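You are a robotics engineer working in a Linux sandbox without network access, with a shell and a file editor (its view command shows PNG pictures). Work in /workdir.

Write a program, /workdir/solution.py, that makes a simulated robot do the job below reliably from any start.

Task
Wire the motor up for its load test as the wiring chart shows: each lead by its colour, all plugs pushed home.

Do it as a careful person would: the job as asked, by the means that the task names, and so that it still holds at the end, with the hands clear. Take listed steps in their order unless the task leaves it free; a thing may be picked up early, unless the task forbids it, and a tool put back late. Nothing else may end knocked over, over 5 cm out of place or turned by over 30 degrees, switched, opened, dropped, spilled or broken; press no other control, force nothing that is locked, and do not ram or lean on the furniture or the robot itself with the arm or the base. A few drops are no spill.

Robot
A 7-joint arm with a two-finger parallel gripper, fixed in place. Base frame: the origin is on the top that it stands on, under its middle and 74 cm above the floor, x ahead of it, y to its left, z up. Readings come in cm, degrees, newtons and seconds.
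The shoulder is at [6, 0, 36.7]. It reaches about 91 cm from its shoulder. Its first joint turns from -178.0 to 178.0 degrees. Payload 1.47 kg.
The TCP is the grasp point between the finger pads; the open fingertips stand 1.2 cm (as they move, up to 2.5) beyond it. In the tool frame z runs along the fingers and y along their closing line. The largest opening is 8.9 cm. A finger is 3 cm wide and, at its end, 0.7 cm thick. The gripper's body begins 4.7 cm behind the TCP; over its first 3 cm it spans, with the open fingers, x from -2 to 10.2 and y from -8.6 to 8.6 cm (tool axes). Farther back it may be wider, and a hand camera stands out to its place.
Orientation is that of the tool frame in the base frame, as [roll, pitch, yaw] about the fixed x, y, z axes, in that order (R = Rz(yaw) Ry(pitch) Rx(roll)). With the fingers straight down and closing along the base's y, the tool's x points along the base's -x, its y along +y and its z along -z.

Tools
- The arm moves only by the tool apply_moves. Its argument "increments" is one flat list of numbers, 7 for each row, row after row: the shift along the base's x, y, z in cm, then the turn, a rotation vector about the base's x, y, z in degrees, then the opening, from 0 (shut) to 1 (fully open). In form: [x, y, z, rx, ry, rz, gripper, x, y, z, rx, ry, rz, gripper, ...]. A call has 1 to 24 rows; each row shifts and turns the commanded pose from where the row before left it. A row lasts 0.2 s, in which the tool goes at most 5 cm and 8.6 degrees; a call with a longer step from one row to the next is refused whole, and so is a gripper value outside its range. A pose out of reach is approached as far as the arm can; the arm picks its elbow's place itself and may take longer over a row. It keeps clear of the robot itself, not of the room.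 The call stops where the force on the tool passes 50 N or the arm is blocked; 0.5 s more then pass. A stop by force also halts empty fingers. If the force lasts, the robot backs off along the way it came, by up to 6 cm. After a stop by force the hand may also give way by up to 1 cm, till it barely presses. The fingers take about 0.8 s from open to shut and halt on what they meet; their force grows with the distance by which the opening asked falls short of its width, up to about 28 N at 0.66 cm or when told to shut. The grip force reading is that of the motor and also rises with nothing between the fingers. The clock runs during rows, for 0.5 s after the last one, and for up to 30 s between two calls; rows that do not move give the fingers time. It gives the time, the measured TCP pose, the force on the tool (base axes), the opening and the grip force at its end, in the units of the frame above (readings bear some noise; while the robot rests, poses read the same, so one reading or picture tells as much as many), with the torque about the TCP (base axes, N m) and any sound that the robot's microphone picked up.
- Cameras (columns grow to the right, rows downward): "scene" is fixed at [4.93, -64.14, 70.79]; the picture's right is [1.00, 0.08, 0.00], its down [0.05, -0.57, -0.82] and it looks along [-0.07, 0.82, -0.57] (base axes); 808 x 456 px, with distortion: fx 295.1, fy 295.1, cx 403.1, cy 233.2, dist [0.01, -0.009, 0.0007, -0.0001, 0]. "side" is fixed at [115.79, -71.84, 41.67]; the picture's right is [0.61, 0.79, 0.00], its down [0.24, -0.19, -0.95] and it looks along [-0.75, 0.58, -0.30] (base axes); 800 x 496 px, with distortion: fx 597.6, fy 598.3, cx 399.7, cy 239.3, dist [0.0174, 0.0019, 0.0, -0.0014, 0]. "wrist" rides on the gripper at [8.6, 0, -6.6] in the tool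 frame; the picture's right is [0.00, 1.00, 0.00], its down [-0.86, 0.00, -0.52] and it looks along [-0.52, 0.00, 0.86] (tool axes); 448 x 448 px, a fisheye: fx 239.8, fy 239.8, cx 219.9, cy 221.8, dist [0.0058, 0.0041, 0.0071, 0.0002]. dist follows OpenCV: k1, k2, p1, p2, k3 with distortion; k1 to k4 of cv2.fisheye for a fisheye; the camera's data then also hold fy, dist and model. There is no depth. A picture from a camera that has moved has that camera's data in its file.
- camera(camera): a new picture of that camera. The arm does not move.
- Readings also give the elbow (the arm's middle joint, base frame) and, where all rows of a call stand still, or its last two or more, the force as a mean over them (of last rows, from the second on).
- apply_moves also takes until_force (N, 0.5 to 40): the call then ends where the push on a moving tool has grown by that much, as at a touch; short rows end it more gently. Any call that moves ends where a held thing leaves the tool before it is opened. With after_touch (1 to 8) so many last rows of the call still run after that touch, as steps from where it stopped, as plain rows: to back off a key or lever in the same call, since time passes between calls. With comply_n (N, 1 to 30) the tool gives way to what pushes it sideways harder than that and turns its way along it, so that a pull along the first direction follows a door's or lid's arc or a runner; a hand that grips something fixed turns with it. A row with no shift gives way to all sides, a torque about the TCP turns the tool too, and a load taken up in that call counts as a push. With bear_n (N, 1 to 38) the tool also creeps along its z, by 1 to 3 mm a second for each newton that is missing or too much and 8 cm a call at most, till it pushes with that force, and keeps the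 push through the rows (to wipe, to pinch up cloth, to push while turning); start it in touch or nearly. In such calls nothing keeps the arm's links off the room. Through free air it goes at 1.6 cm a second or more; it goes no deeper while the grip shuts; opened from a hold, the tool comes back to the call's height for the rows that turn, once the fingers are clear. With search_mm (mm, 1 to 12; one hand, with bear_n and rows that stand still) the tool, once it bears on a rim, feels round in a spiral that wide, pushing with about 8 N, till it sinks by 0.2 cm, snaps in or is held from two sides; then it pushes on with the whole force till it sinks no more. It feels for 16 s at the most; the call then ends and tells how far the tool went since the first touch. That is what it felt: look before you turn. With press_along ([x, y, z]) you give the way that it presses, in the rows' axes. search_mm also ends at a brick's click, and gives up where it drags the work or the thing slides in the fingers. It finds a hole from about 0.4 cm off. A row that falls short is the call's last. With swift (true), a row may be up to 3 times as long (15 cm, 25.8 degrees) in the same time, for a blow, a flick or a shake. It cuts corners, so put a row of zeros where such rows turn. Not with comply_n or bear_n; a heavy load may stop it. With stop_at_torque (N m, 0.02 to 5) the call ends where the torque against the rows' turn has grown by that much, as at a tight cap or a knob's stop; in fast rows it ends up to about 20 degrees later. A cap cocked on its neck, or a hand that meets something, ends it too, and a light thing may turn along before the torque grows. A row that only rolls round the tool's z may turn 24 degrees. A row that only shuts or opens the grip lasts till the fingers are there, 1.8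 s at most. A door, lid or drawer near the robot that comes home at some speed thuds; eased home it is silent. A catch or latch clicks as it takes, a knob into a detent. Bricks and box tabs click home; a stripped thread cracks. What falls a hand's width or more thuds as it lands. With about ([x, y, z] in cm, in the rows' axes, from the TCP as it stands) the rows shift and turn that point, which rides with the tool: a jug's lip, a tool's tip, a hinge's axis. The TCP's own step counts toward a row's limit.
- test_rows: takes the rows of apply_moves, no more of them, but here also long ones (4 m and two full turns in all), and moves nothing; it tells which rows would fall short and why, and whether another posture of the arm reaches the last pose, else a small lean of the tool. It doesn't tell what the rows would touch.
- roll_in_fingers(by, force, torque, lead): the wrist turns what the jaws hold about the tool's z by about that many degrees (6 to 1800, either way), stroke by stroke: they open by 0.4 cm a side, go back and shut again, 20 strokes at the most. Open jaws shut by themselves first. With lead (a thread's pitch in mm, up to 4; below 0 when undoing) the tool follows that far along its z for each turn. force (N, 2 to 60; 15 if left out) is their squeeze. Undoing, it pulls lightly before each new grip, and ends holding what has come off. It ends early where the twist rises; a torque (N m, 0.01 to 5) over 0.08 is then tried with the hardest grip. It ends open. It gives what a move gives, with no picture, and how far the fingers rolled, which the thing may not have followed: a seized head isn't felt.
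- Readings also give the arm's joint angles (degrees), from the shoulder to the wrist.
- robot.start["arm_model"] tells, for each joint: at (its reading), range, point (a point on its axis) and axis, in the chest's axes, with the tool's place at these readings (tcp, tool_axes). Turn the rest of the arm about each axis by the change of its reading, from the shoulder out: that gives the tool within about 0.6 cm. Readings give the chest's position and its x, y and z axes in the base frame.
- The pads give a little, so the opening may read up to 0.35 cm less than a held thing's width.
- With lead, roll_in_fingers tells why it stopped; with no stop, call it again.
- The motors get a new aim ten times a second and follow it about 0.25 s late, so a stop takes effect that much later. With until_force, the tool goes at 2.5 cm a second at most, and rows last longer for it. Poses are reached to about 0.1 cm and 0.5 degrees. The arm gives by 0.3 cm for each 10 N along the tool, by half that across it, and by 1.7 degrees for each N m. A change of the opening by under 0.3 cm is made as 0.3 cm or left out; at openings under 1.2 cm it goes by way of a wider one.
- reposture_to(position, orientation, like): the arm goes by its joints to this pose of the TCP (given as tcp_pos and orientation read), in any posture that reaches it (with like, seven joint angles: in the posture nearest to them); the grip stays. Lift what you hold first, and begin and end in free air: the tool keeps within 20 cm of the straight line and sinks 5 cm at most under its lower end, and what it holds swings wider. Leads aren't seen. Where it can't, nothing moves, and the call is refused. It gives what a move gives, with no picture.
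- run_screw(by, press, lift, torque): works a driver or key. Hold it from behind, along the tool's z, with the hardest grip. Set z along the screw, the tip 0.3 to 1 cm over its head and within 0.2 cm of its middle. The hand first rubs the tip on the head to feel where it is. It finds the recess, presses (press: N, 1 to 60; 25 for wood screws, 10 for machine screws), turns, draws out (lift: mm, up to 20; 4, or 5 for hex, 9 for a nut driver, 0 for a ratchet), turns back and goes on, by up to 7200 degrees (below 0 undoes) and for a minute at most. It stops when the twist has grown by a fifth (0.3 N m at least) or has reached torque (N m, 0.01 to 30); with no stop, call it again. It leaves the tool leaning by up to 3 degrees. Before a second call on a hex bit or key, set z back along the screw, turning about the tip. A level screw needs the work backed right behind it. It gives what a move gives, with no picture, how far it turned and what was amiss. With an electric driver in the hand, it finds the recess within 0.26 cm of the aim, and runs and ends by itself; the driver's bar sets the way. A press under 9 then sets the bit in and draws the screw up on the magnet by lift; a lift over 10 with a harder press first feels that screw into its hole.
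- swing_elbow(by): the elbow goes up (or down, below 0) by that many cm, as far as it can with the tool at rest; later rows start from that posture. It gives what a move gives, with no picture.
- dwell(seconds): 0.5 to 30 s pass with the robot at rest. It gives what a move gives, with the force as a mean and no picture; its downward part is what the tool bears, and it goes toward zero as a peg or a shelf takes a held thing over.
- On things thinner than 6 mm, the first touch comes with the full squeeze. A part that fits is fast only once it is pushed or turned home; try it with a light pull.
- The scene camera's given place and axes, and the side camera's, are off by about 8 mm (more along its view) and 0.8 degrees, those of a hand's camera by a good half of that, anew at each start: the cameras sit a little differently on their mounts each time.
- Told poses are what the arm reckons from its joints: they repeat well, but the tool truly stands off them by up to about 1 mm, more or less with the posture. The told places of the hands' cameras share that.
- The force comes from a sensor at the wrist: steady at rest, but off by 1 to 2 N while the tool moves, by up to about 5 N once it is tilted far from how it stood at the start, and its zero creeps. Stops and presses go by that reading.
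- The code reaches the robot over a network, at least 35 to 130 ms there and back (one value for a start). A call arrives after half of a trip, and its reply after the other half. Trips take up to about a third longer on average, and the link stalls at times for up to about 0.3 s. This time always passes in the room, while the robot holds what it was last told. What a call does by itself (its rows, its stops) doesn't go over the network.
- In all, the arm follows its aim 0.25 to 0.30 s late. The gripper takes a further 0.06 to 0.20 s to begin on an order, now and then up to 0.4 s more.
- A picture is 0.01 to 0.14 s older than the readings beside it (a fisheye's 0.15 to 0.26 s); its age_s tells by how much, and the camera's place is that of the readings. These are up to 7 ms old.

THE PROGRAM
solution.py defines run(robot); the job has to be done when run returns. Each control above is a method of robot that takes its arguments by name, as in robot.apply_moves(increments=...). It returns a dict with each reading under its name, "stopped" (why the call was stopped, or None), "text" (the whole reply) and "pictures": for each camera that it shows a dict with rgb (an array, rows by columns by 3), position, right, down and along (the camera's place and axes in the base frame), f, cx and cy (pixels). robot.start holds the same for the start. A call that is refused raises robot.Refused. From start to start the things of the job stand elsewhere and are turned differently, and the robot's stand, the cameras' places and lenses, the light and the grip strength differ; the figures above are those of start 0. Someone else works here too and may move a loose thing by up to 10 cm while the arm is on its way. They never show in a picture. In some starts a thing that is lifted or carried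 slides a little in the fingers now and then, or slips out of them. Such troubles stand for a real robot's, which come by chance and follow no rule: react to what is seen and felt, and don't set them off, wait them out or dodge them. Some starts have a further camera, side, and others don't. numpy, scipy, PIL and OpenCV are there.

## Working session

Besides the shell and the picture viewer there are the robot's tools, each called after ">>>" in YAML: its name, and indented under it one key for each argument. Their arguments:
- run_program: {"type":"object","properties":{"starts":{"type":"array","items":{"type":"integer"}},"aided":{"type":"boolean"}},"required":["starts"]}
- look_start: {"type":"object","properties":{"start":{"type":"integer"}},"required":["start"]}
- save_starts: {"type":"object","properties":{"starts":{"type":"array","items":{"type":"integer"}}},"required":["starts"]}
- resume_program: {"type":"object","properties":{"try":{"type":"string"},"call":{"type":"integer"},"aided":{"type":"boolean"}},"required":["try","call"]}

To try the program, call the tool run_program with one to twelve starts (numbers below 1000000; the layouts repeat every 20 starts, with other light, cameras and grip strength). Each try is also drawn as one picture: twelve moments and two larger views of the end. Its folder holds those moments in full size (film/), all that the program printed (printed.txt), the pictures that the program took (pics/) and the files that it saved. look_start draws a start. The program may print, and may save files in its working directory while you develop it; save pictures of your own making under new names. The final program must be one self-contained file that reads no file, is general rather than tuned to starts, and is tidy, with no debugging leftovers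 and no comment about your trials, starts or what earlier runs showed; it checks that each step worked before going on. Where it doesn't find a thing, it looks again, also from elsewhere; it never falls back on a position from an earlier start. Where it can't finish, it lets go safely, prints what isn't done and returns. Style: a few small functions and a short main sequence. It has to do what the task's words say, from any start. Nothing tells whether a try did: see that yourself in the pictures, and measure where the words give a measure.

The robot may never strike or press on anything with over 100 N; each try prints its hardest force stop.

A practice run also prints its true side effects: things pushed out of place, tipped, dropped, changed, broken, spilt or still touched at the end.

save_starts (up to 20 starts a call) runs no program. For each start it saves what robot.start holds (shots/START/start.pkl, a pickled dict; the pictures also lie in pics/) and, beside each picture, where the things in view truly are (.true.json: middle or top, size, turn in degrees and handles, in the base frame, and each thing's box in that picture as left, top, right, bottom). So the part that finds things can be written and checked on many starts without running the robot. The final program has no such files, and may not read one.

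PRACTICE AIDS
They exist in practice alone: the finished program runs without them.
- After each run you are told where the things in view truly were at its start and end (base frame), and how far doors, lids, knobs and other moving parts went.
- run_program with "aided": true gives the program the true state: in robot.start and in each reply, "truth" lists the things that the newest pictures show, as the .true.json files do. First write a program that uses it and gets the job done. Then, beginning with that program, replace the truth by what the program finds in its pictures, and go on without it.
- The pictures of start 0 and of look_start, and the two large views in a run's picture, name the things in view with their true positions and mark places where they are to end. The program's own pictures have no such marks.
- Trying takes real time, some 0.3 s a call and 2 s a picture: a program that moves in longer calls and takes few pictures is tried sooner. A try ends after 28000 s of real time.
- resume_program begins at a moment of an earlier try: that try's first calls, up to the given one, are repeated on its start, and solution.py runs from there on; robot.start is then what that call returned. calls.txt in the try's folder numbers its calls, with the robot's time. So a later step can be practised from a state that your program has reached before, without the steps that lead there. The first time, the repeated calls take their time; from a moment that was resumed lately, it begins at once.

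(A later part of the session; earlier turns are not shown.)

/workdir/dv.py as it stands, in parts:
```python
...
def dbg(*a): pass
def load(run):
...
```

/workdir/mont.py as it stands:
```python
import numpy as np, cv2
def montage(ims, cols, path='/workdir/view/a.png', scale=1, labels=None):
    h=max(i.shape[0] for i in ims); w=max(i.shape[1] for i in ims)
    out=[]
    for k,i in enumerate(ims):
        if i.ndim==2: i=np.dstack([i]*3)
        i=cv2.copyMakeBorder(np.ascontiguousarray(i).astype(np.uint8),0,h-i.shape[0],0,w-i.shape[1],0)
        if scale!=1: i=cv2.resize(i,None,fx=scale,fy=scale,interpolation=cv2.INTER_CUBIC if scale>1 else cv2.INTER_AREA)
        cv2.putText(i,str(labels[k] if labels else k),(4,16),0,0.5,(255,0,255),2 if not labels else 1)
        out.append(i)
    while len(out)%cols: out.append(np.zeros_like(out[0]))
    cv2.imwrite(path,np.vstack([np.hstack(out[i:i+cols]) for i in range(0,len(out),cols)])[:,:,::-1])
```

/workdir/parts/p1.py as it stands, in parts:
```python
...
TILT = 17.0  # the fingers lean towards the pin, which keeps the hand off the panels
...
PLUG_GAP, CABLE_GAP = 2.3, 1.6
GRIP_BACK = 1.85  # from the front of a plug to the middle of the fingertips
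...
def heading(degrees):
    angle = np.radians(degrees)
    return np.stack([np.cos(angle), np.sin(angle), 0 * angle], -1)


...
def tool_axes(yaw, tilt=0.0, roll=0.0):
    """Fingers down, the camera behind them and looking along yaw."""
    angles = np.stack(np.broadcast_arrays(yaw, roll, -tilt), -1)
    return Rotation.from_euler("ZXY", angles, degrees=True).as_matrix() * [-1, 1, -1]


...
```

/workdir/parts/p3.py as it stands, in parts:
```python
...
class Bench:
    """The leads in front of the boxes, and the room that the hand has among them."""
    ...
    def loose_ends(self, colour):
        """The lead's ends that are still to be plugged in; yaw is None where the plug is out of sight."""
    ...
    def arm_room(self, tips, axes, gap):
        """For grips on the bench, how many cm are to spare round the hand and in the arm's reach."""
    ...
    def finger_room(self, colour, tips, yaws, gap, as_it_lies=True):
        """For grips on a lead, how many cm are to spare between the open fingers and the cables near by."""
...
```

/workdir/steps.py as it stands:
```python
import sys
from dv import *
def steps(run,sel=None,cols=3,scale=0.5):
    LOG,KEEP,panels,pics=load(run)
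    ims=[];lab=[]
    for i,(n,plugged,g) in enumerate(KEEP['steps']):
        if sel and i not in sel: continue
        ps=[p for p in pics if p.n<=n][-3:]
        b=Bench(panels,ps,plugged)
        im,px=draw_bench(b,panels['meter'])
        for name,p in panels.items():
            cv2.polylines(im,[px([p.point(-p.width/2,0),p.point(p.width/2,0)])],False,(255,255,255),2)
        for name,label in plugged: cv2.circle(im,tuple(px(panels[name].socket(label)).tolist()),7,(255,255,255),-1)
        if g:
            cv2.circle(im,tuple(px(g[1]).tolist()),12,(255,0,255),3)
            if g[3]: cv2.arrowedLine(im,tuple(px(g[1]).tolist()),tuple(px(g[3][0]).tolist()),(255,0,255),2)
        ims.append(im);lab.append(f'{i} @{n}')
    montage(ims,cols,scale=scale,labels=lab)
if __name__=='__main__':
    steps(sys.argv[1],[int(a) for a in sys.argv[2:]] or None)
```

View /workdir/view/b.png

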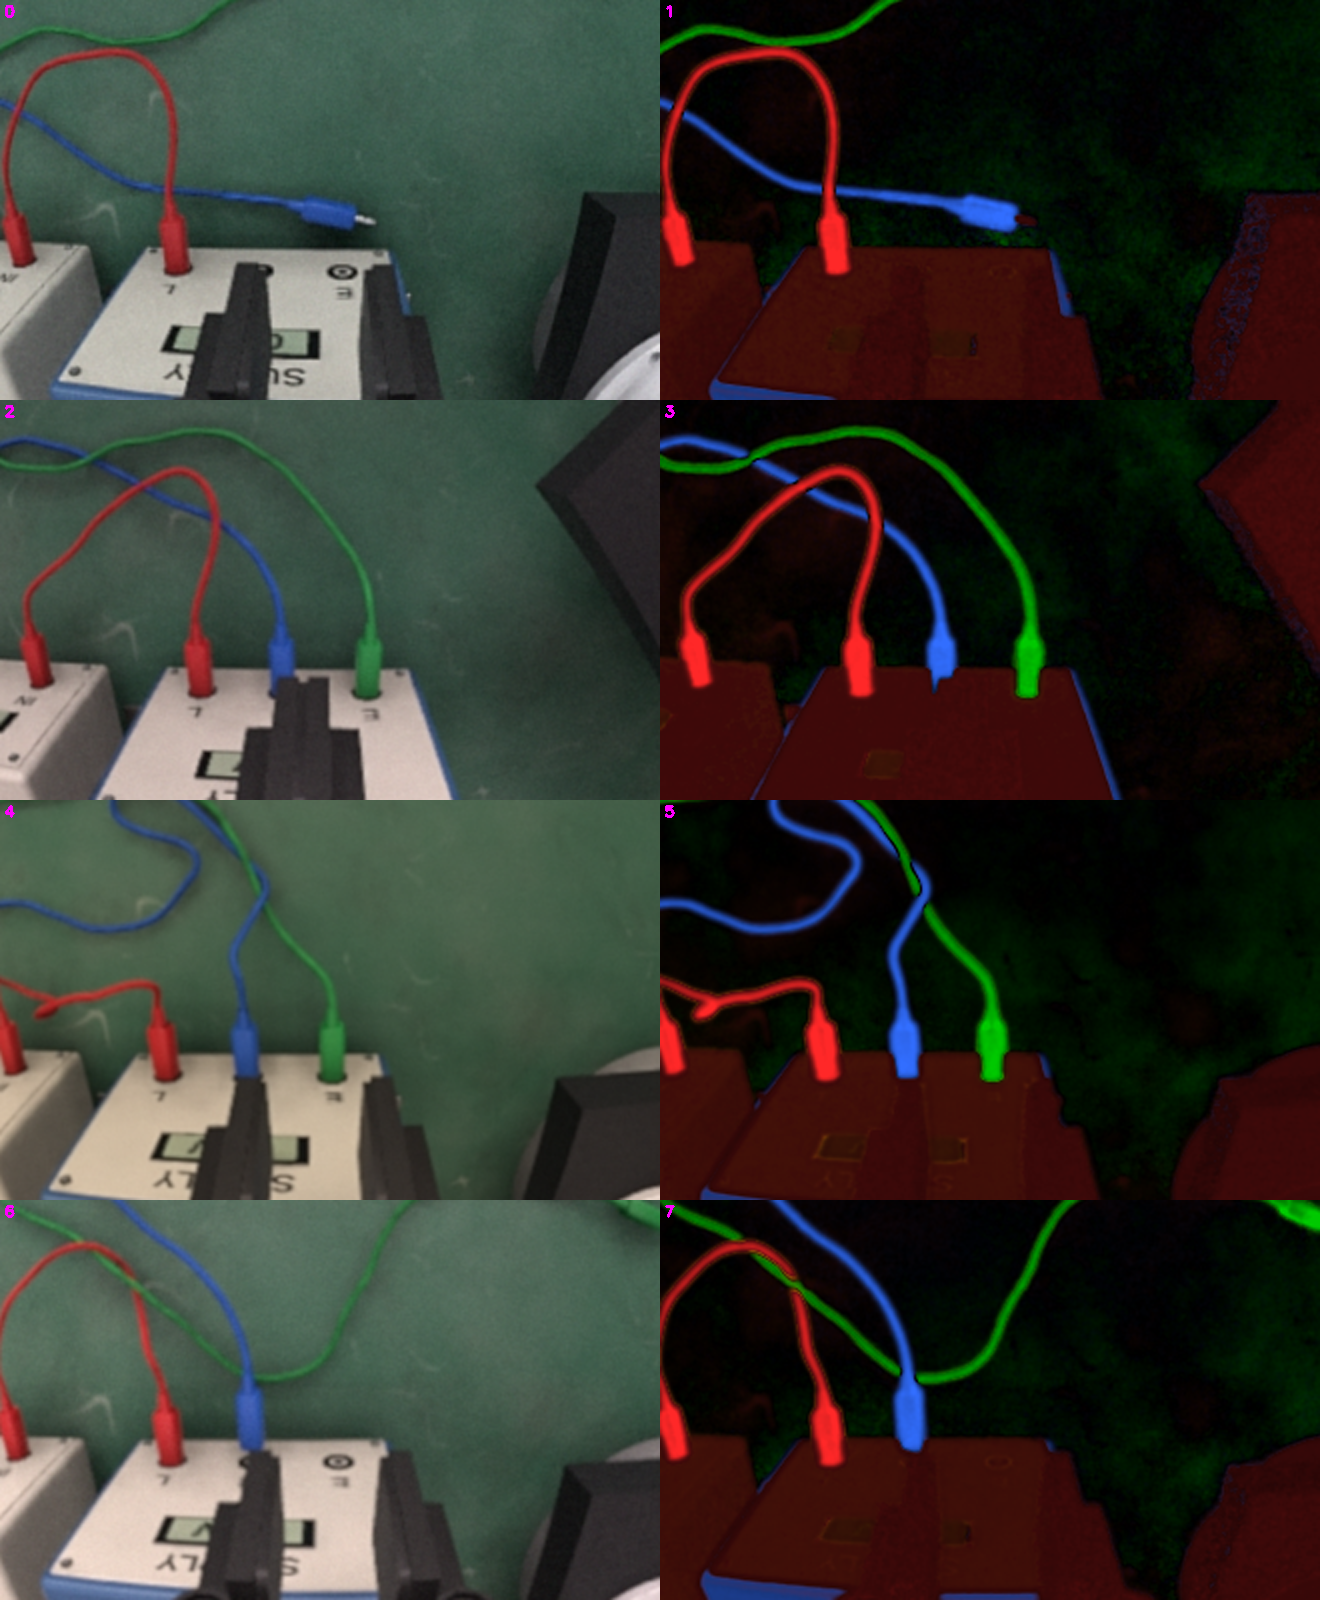

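View /workdir/view/a.png

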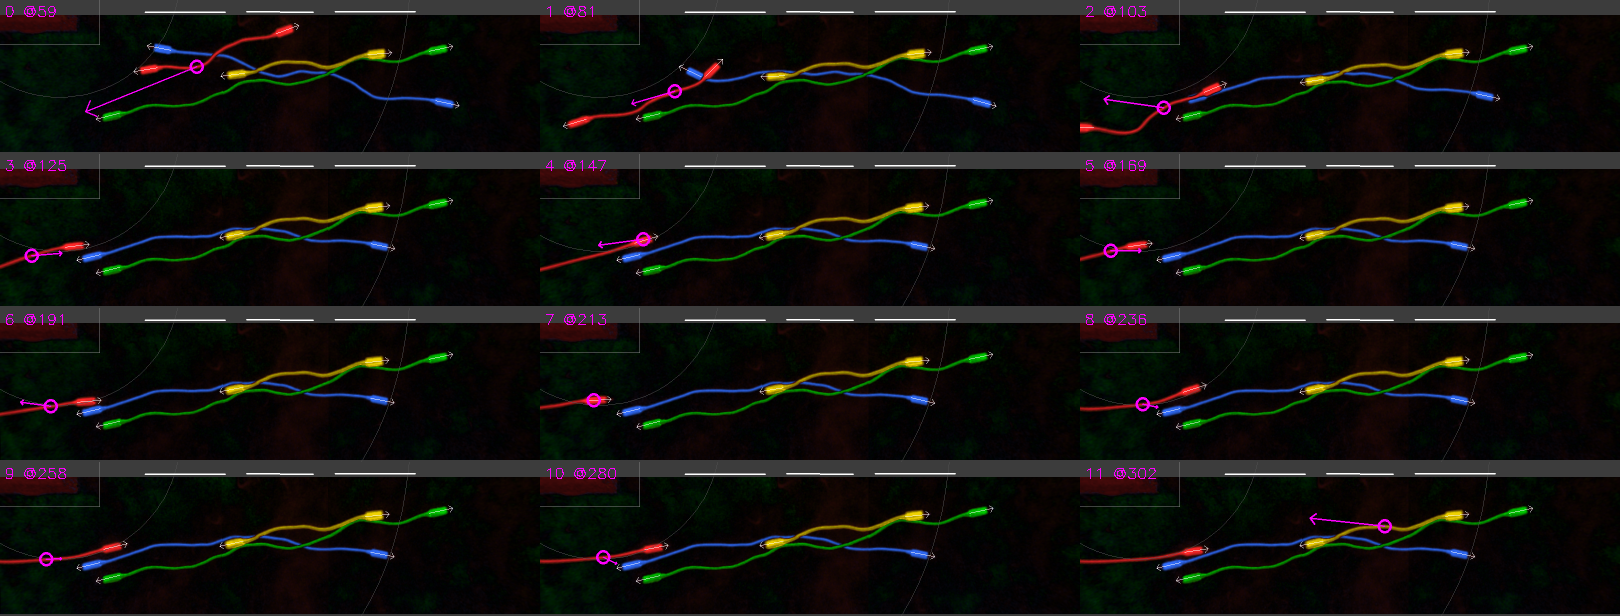

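```bash
cd /workdir && python - <<'E'
import steps, cv2, numpy as np
from dv import load
ims=[]
for run in ('015_start2','015_start3','015_start4','015_start5'):
    LOG,KEEP,_,_=load(run)
    sel=[i for i,s in enumerate(KEEP['steps']) if s[2]]
    print(run,sel)
    steps.steps(run,sel)
    im=cv2.imread('view/a.png'); ims.append(im); ims.append(np.full((6,im.shape[1],3),255,np.uint8))
cv2.imwrite('view/b.png',np.vstack(ims[:4])); cv2.imwrite('view/c.png',np.vstack(ims[4:6])); cv2.imwrite('view/a.png',np.vstack(ims[6:]))
E
```

```text
015_start2 [0, 1, 2, 3]
015_start3 [0, 1, 2, 3, 4, 5, 6, 8, 9, 10, 12, 14]
015_start4 [0, 1, 2, 3, 4, 5, 6, 12, 13, 14, 15, 16, 17, 18, 19, 20, 21]
015_start5 [0, 1, 2, 3, 4, 5, 6, 7, 8, 9, 10, 11, 12, 13, 14, 15, 18, 19, 20, 21, 26, 27, 28, 29]
```

View /workdir/view/b.png

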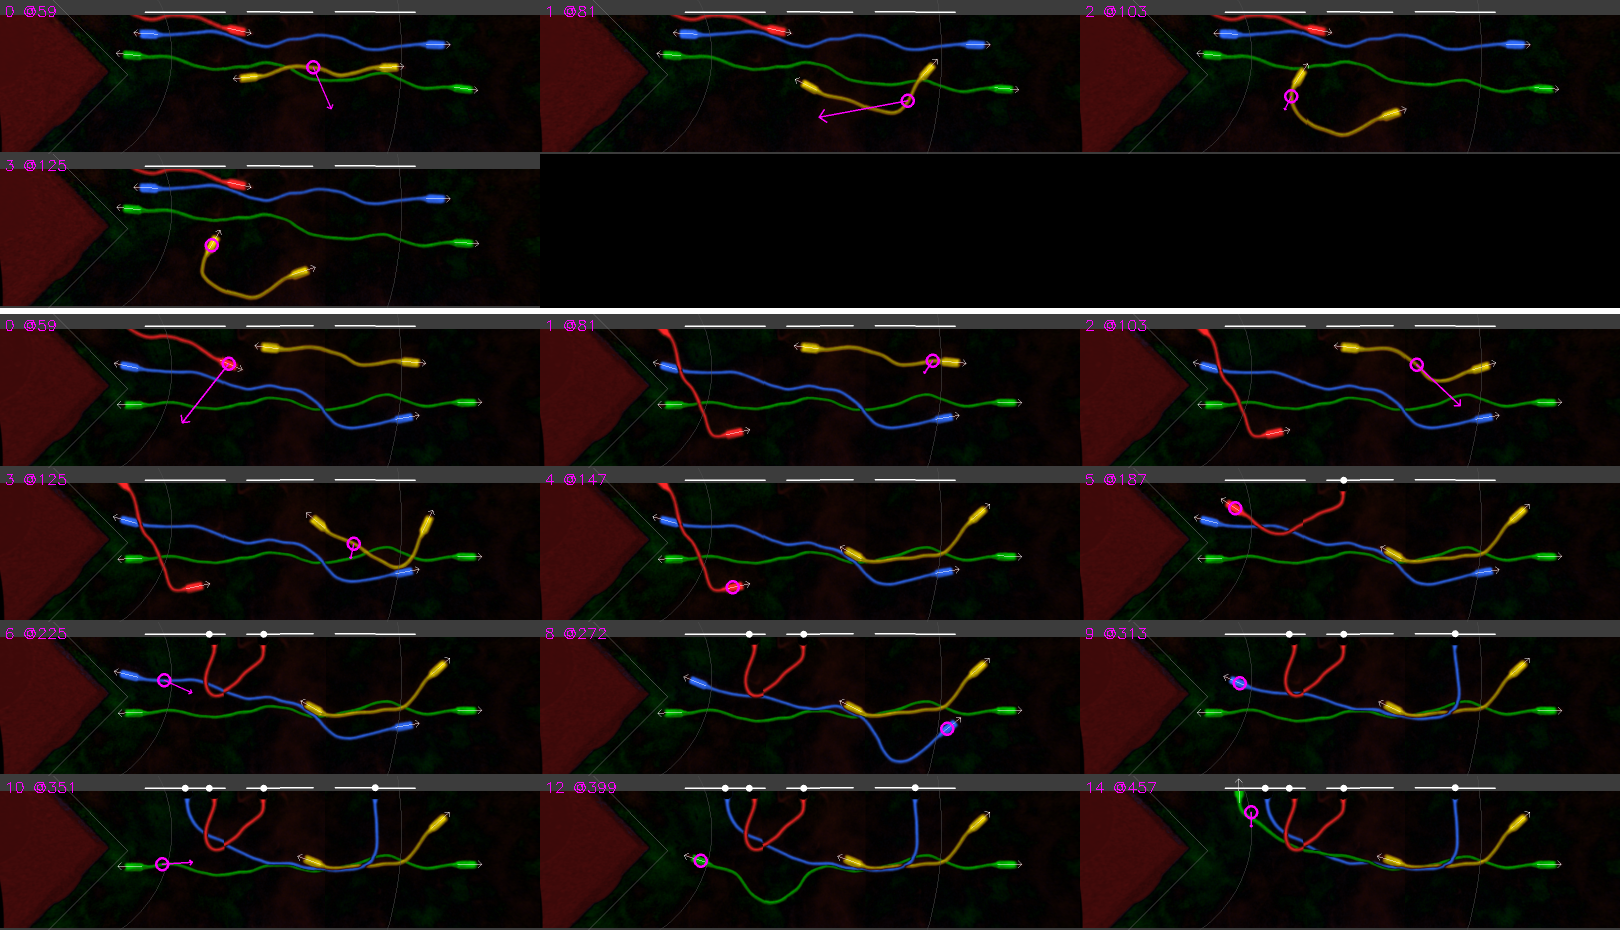

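View /workdir/view/c.png

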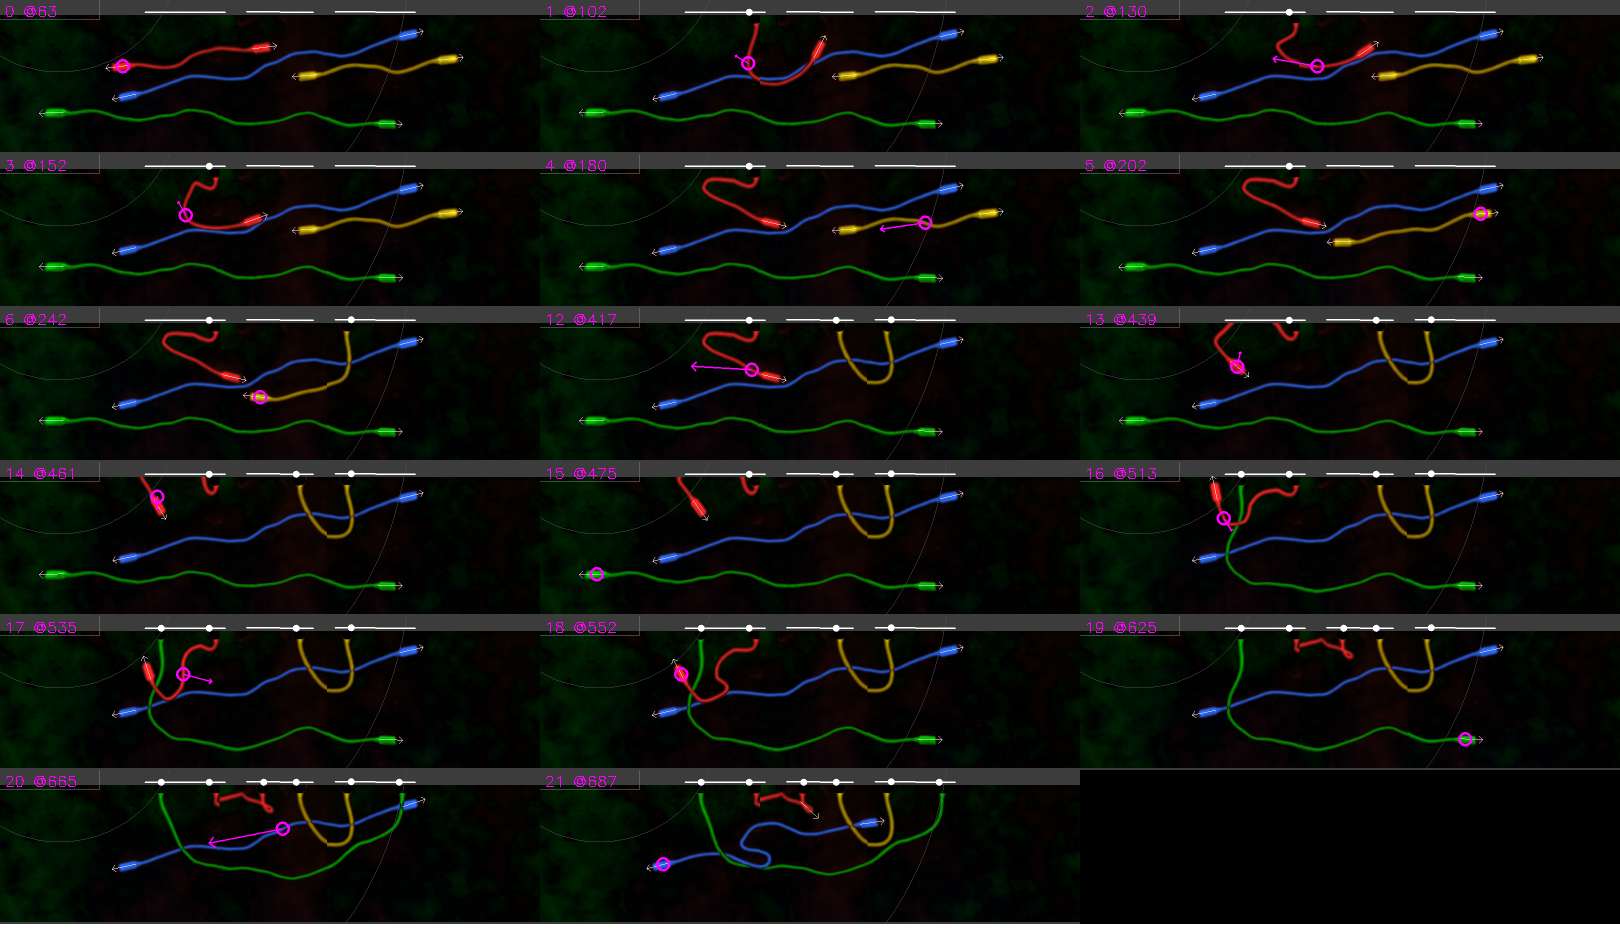

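View /workdir/view/a.png

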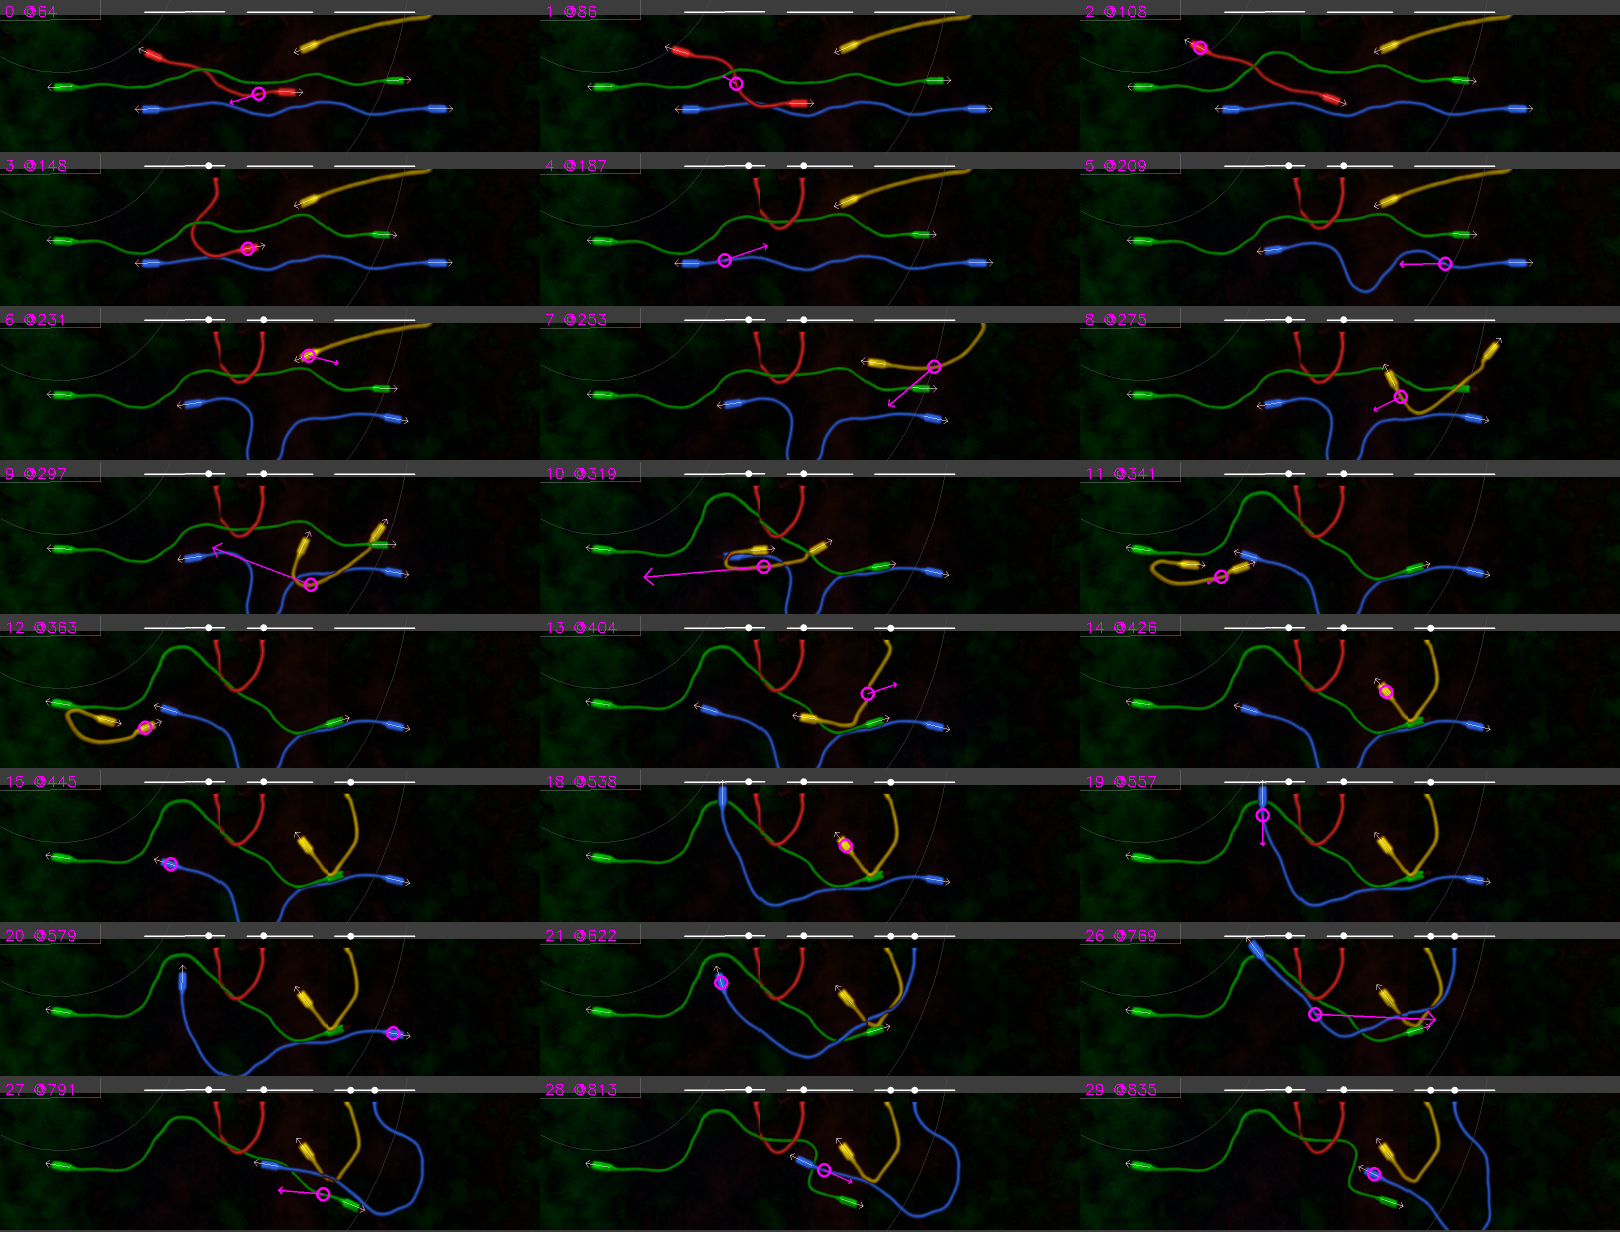

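```bash
cd /workdir
grep -B3 -A1 "missed" runs/015_start5/dbg.txt | cut -c1-150; grep -h "held\|aim [rygb]" runs/015_start*/dbg.txt | awk '{print $2,$NF}' | sort | uniq -c | awk '{printf "%s %s:%s; ",$2,$3,$1}'; cat > t9.py <<'E'
from dv import *
LOG,KEEP,panels,pics=load('015_start5')
n,plugged,g=KEEP['steps'][0]
b=Bench(panels,[p for p in pics if p.n<=n][-3:],plugged)
for e in b.loose_ends('red'):
    tips=e.path[:1]-GRIP_BACK*heading(e.yaw)
    print(e.path[0],e.yaw,b.arm_room(tips,tool_axes(np.array([e.yaw]),TILT),PLUG_GAP),b.finger_room('red',tips,np.array([e.yaw]),PLUG_GAP))
p=[p for p in pics if p.n<=434][-1]
print([t for t in p.truth if 'yellow' in str(t)])
ims=[p.data['rgb']]
LOG,KEEP,panels,pics=load('015_start4')
print([l for l in open('runs/015_start4/dbg.txt') if 'held' in l])
ims+=[q.data['rgb'] for q in pics if 560<q.n<575]
montage(ims,3,scale=1.2)
print({k for n,name,kw,r in LOG if name=='camera' for k in r})
E
python t9.py
```

```text
[431] aim yellow [0.29, 0.03, 0.0, -2.63, -0.0] misfit 0.06
[433] down [0.0, 0.03, -0.02] [0.2, 0.2, -0.9] [-34.9, 53.9, 6.8, 86.3, 1.6, 55.7, 22.3]
[434] gap 1.87
[435] TROUBLE the fingers missed the lead
[445]   seen ('supply', 'L') [-0.04, -0.04, 0.0, 0.15, -0.03] 0.02
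--
[543] aim yellow [0.24, 0.04, 0.0, -1.31, -0.0] misfit 0.07
[545] down [0.0, -0.04, 0.07] [0.1, 0.1, -0.8] [-33.5, 53.6, 4.9, 86.5, 3.3, 55.7, 20.7]
[546] gap 1.84
[547] TROUBLE the fingers missed the lead
[557]   seen ('supply', 'L') [-0.05, -0.04, 0.0, 0.43, -0.05] 0.02
aim 0.0:1; aim 0.01:21; aim 0.02:1; aim 0.03:1; aim 0.04:1; aim 0.06:2; aim 0.07:1; held 0.01:21; held 0.02:3; held 0.06:1; [ 23.10693303 -19.96850414   0.5       ] 155.98686544722912 [2.60708673] [1.68095517]
[ 52.74697926 -28.07168134   0.5       ] -1.7816561867411322 [4.05832055] [-0.21374163]
[{'name': 'yellow test lead', 'centre': [62.8, -24.8, 3.2], 'corners': [[64.2, -15.8, 4.3], [56.3, -26.3, 1.0], [60.5, -30.5, 1.7], [66.1, -21.2, 5.4]], 'top_z': 5.4}, {'name': 'yellow test plug', 'centre': [54.5, -23.9, 0.9], 'size': [1.3, 1.3, 4.8], 'yaw': 37.0, 'tilt': 90, 'foot_top_z': [0.0, 1.9]}, {'name': 'yellow test plug', 'centre': [64.2, -12.8, 4.2], 'size': [1.3, 1.3, 4.8], 'yaw': 159.0, 'tilt': 90, 'foot_top_z': [3.5, 4.9]}]
['[77] held [0.0, -0.02, 0.2, 0.0, 1.87] rise 0.25 misfit 0.02\n', '[216] held [0.0, -0.02, 0.01, -0.0, 0.21] rise 0.01 misfit 0.01\n', '[256] held [0.0, 0.02, -0.01, 0.0, 0.04] rise -0.01 misfit 0.01\n', '[489] held [0.0, -0.03, -0.11, -0.0, -0.1] rise -0.11 misfit 0.02\n', '[566] held [0.0, -0.04, 0.02, 0.0, -6.77] rise -0.17 misfit 0.06\n', '[639] held [0.0, -0.04, -0.02, -0.0, 0.74] rise 0.0 misfit 0.01\n', '[701] held [0.0, -0.03, -0.13, 0.0, -1.08] rise -0.16 misfit 0.01\n']
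{'pictures', 'stopped', 'taken', 'truth', 'text'}
```

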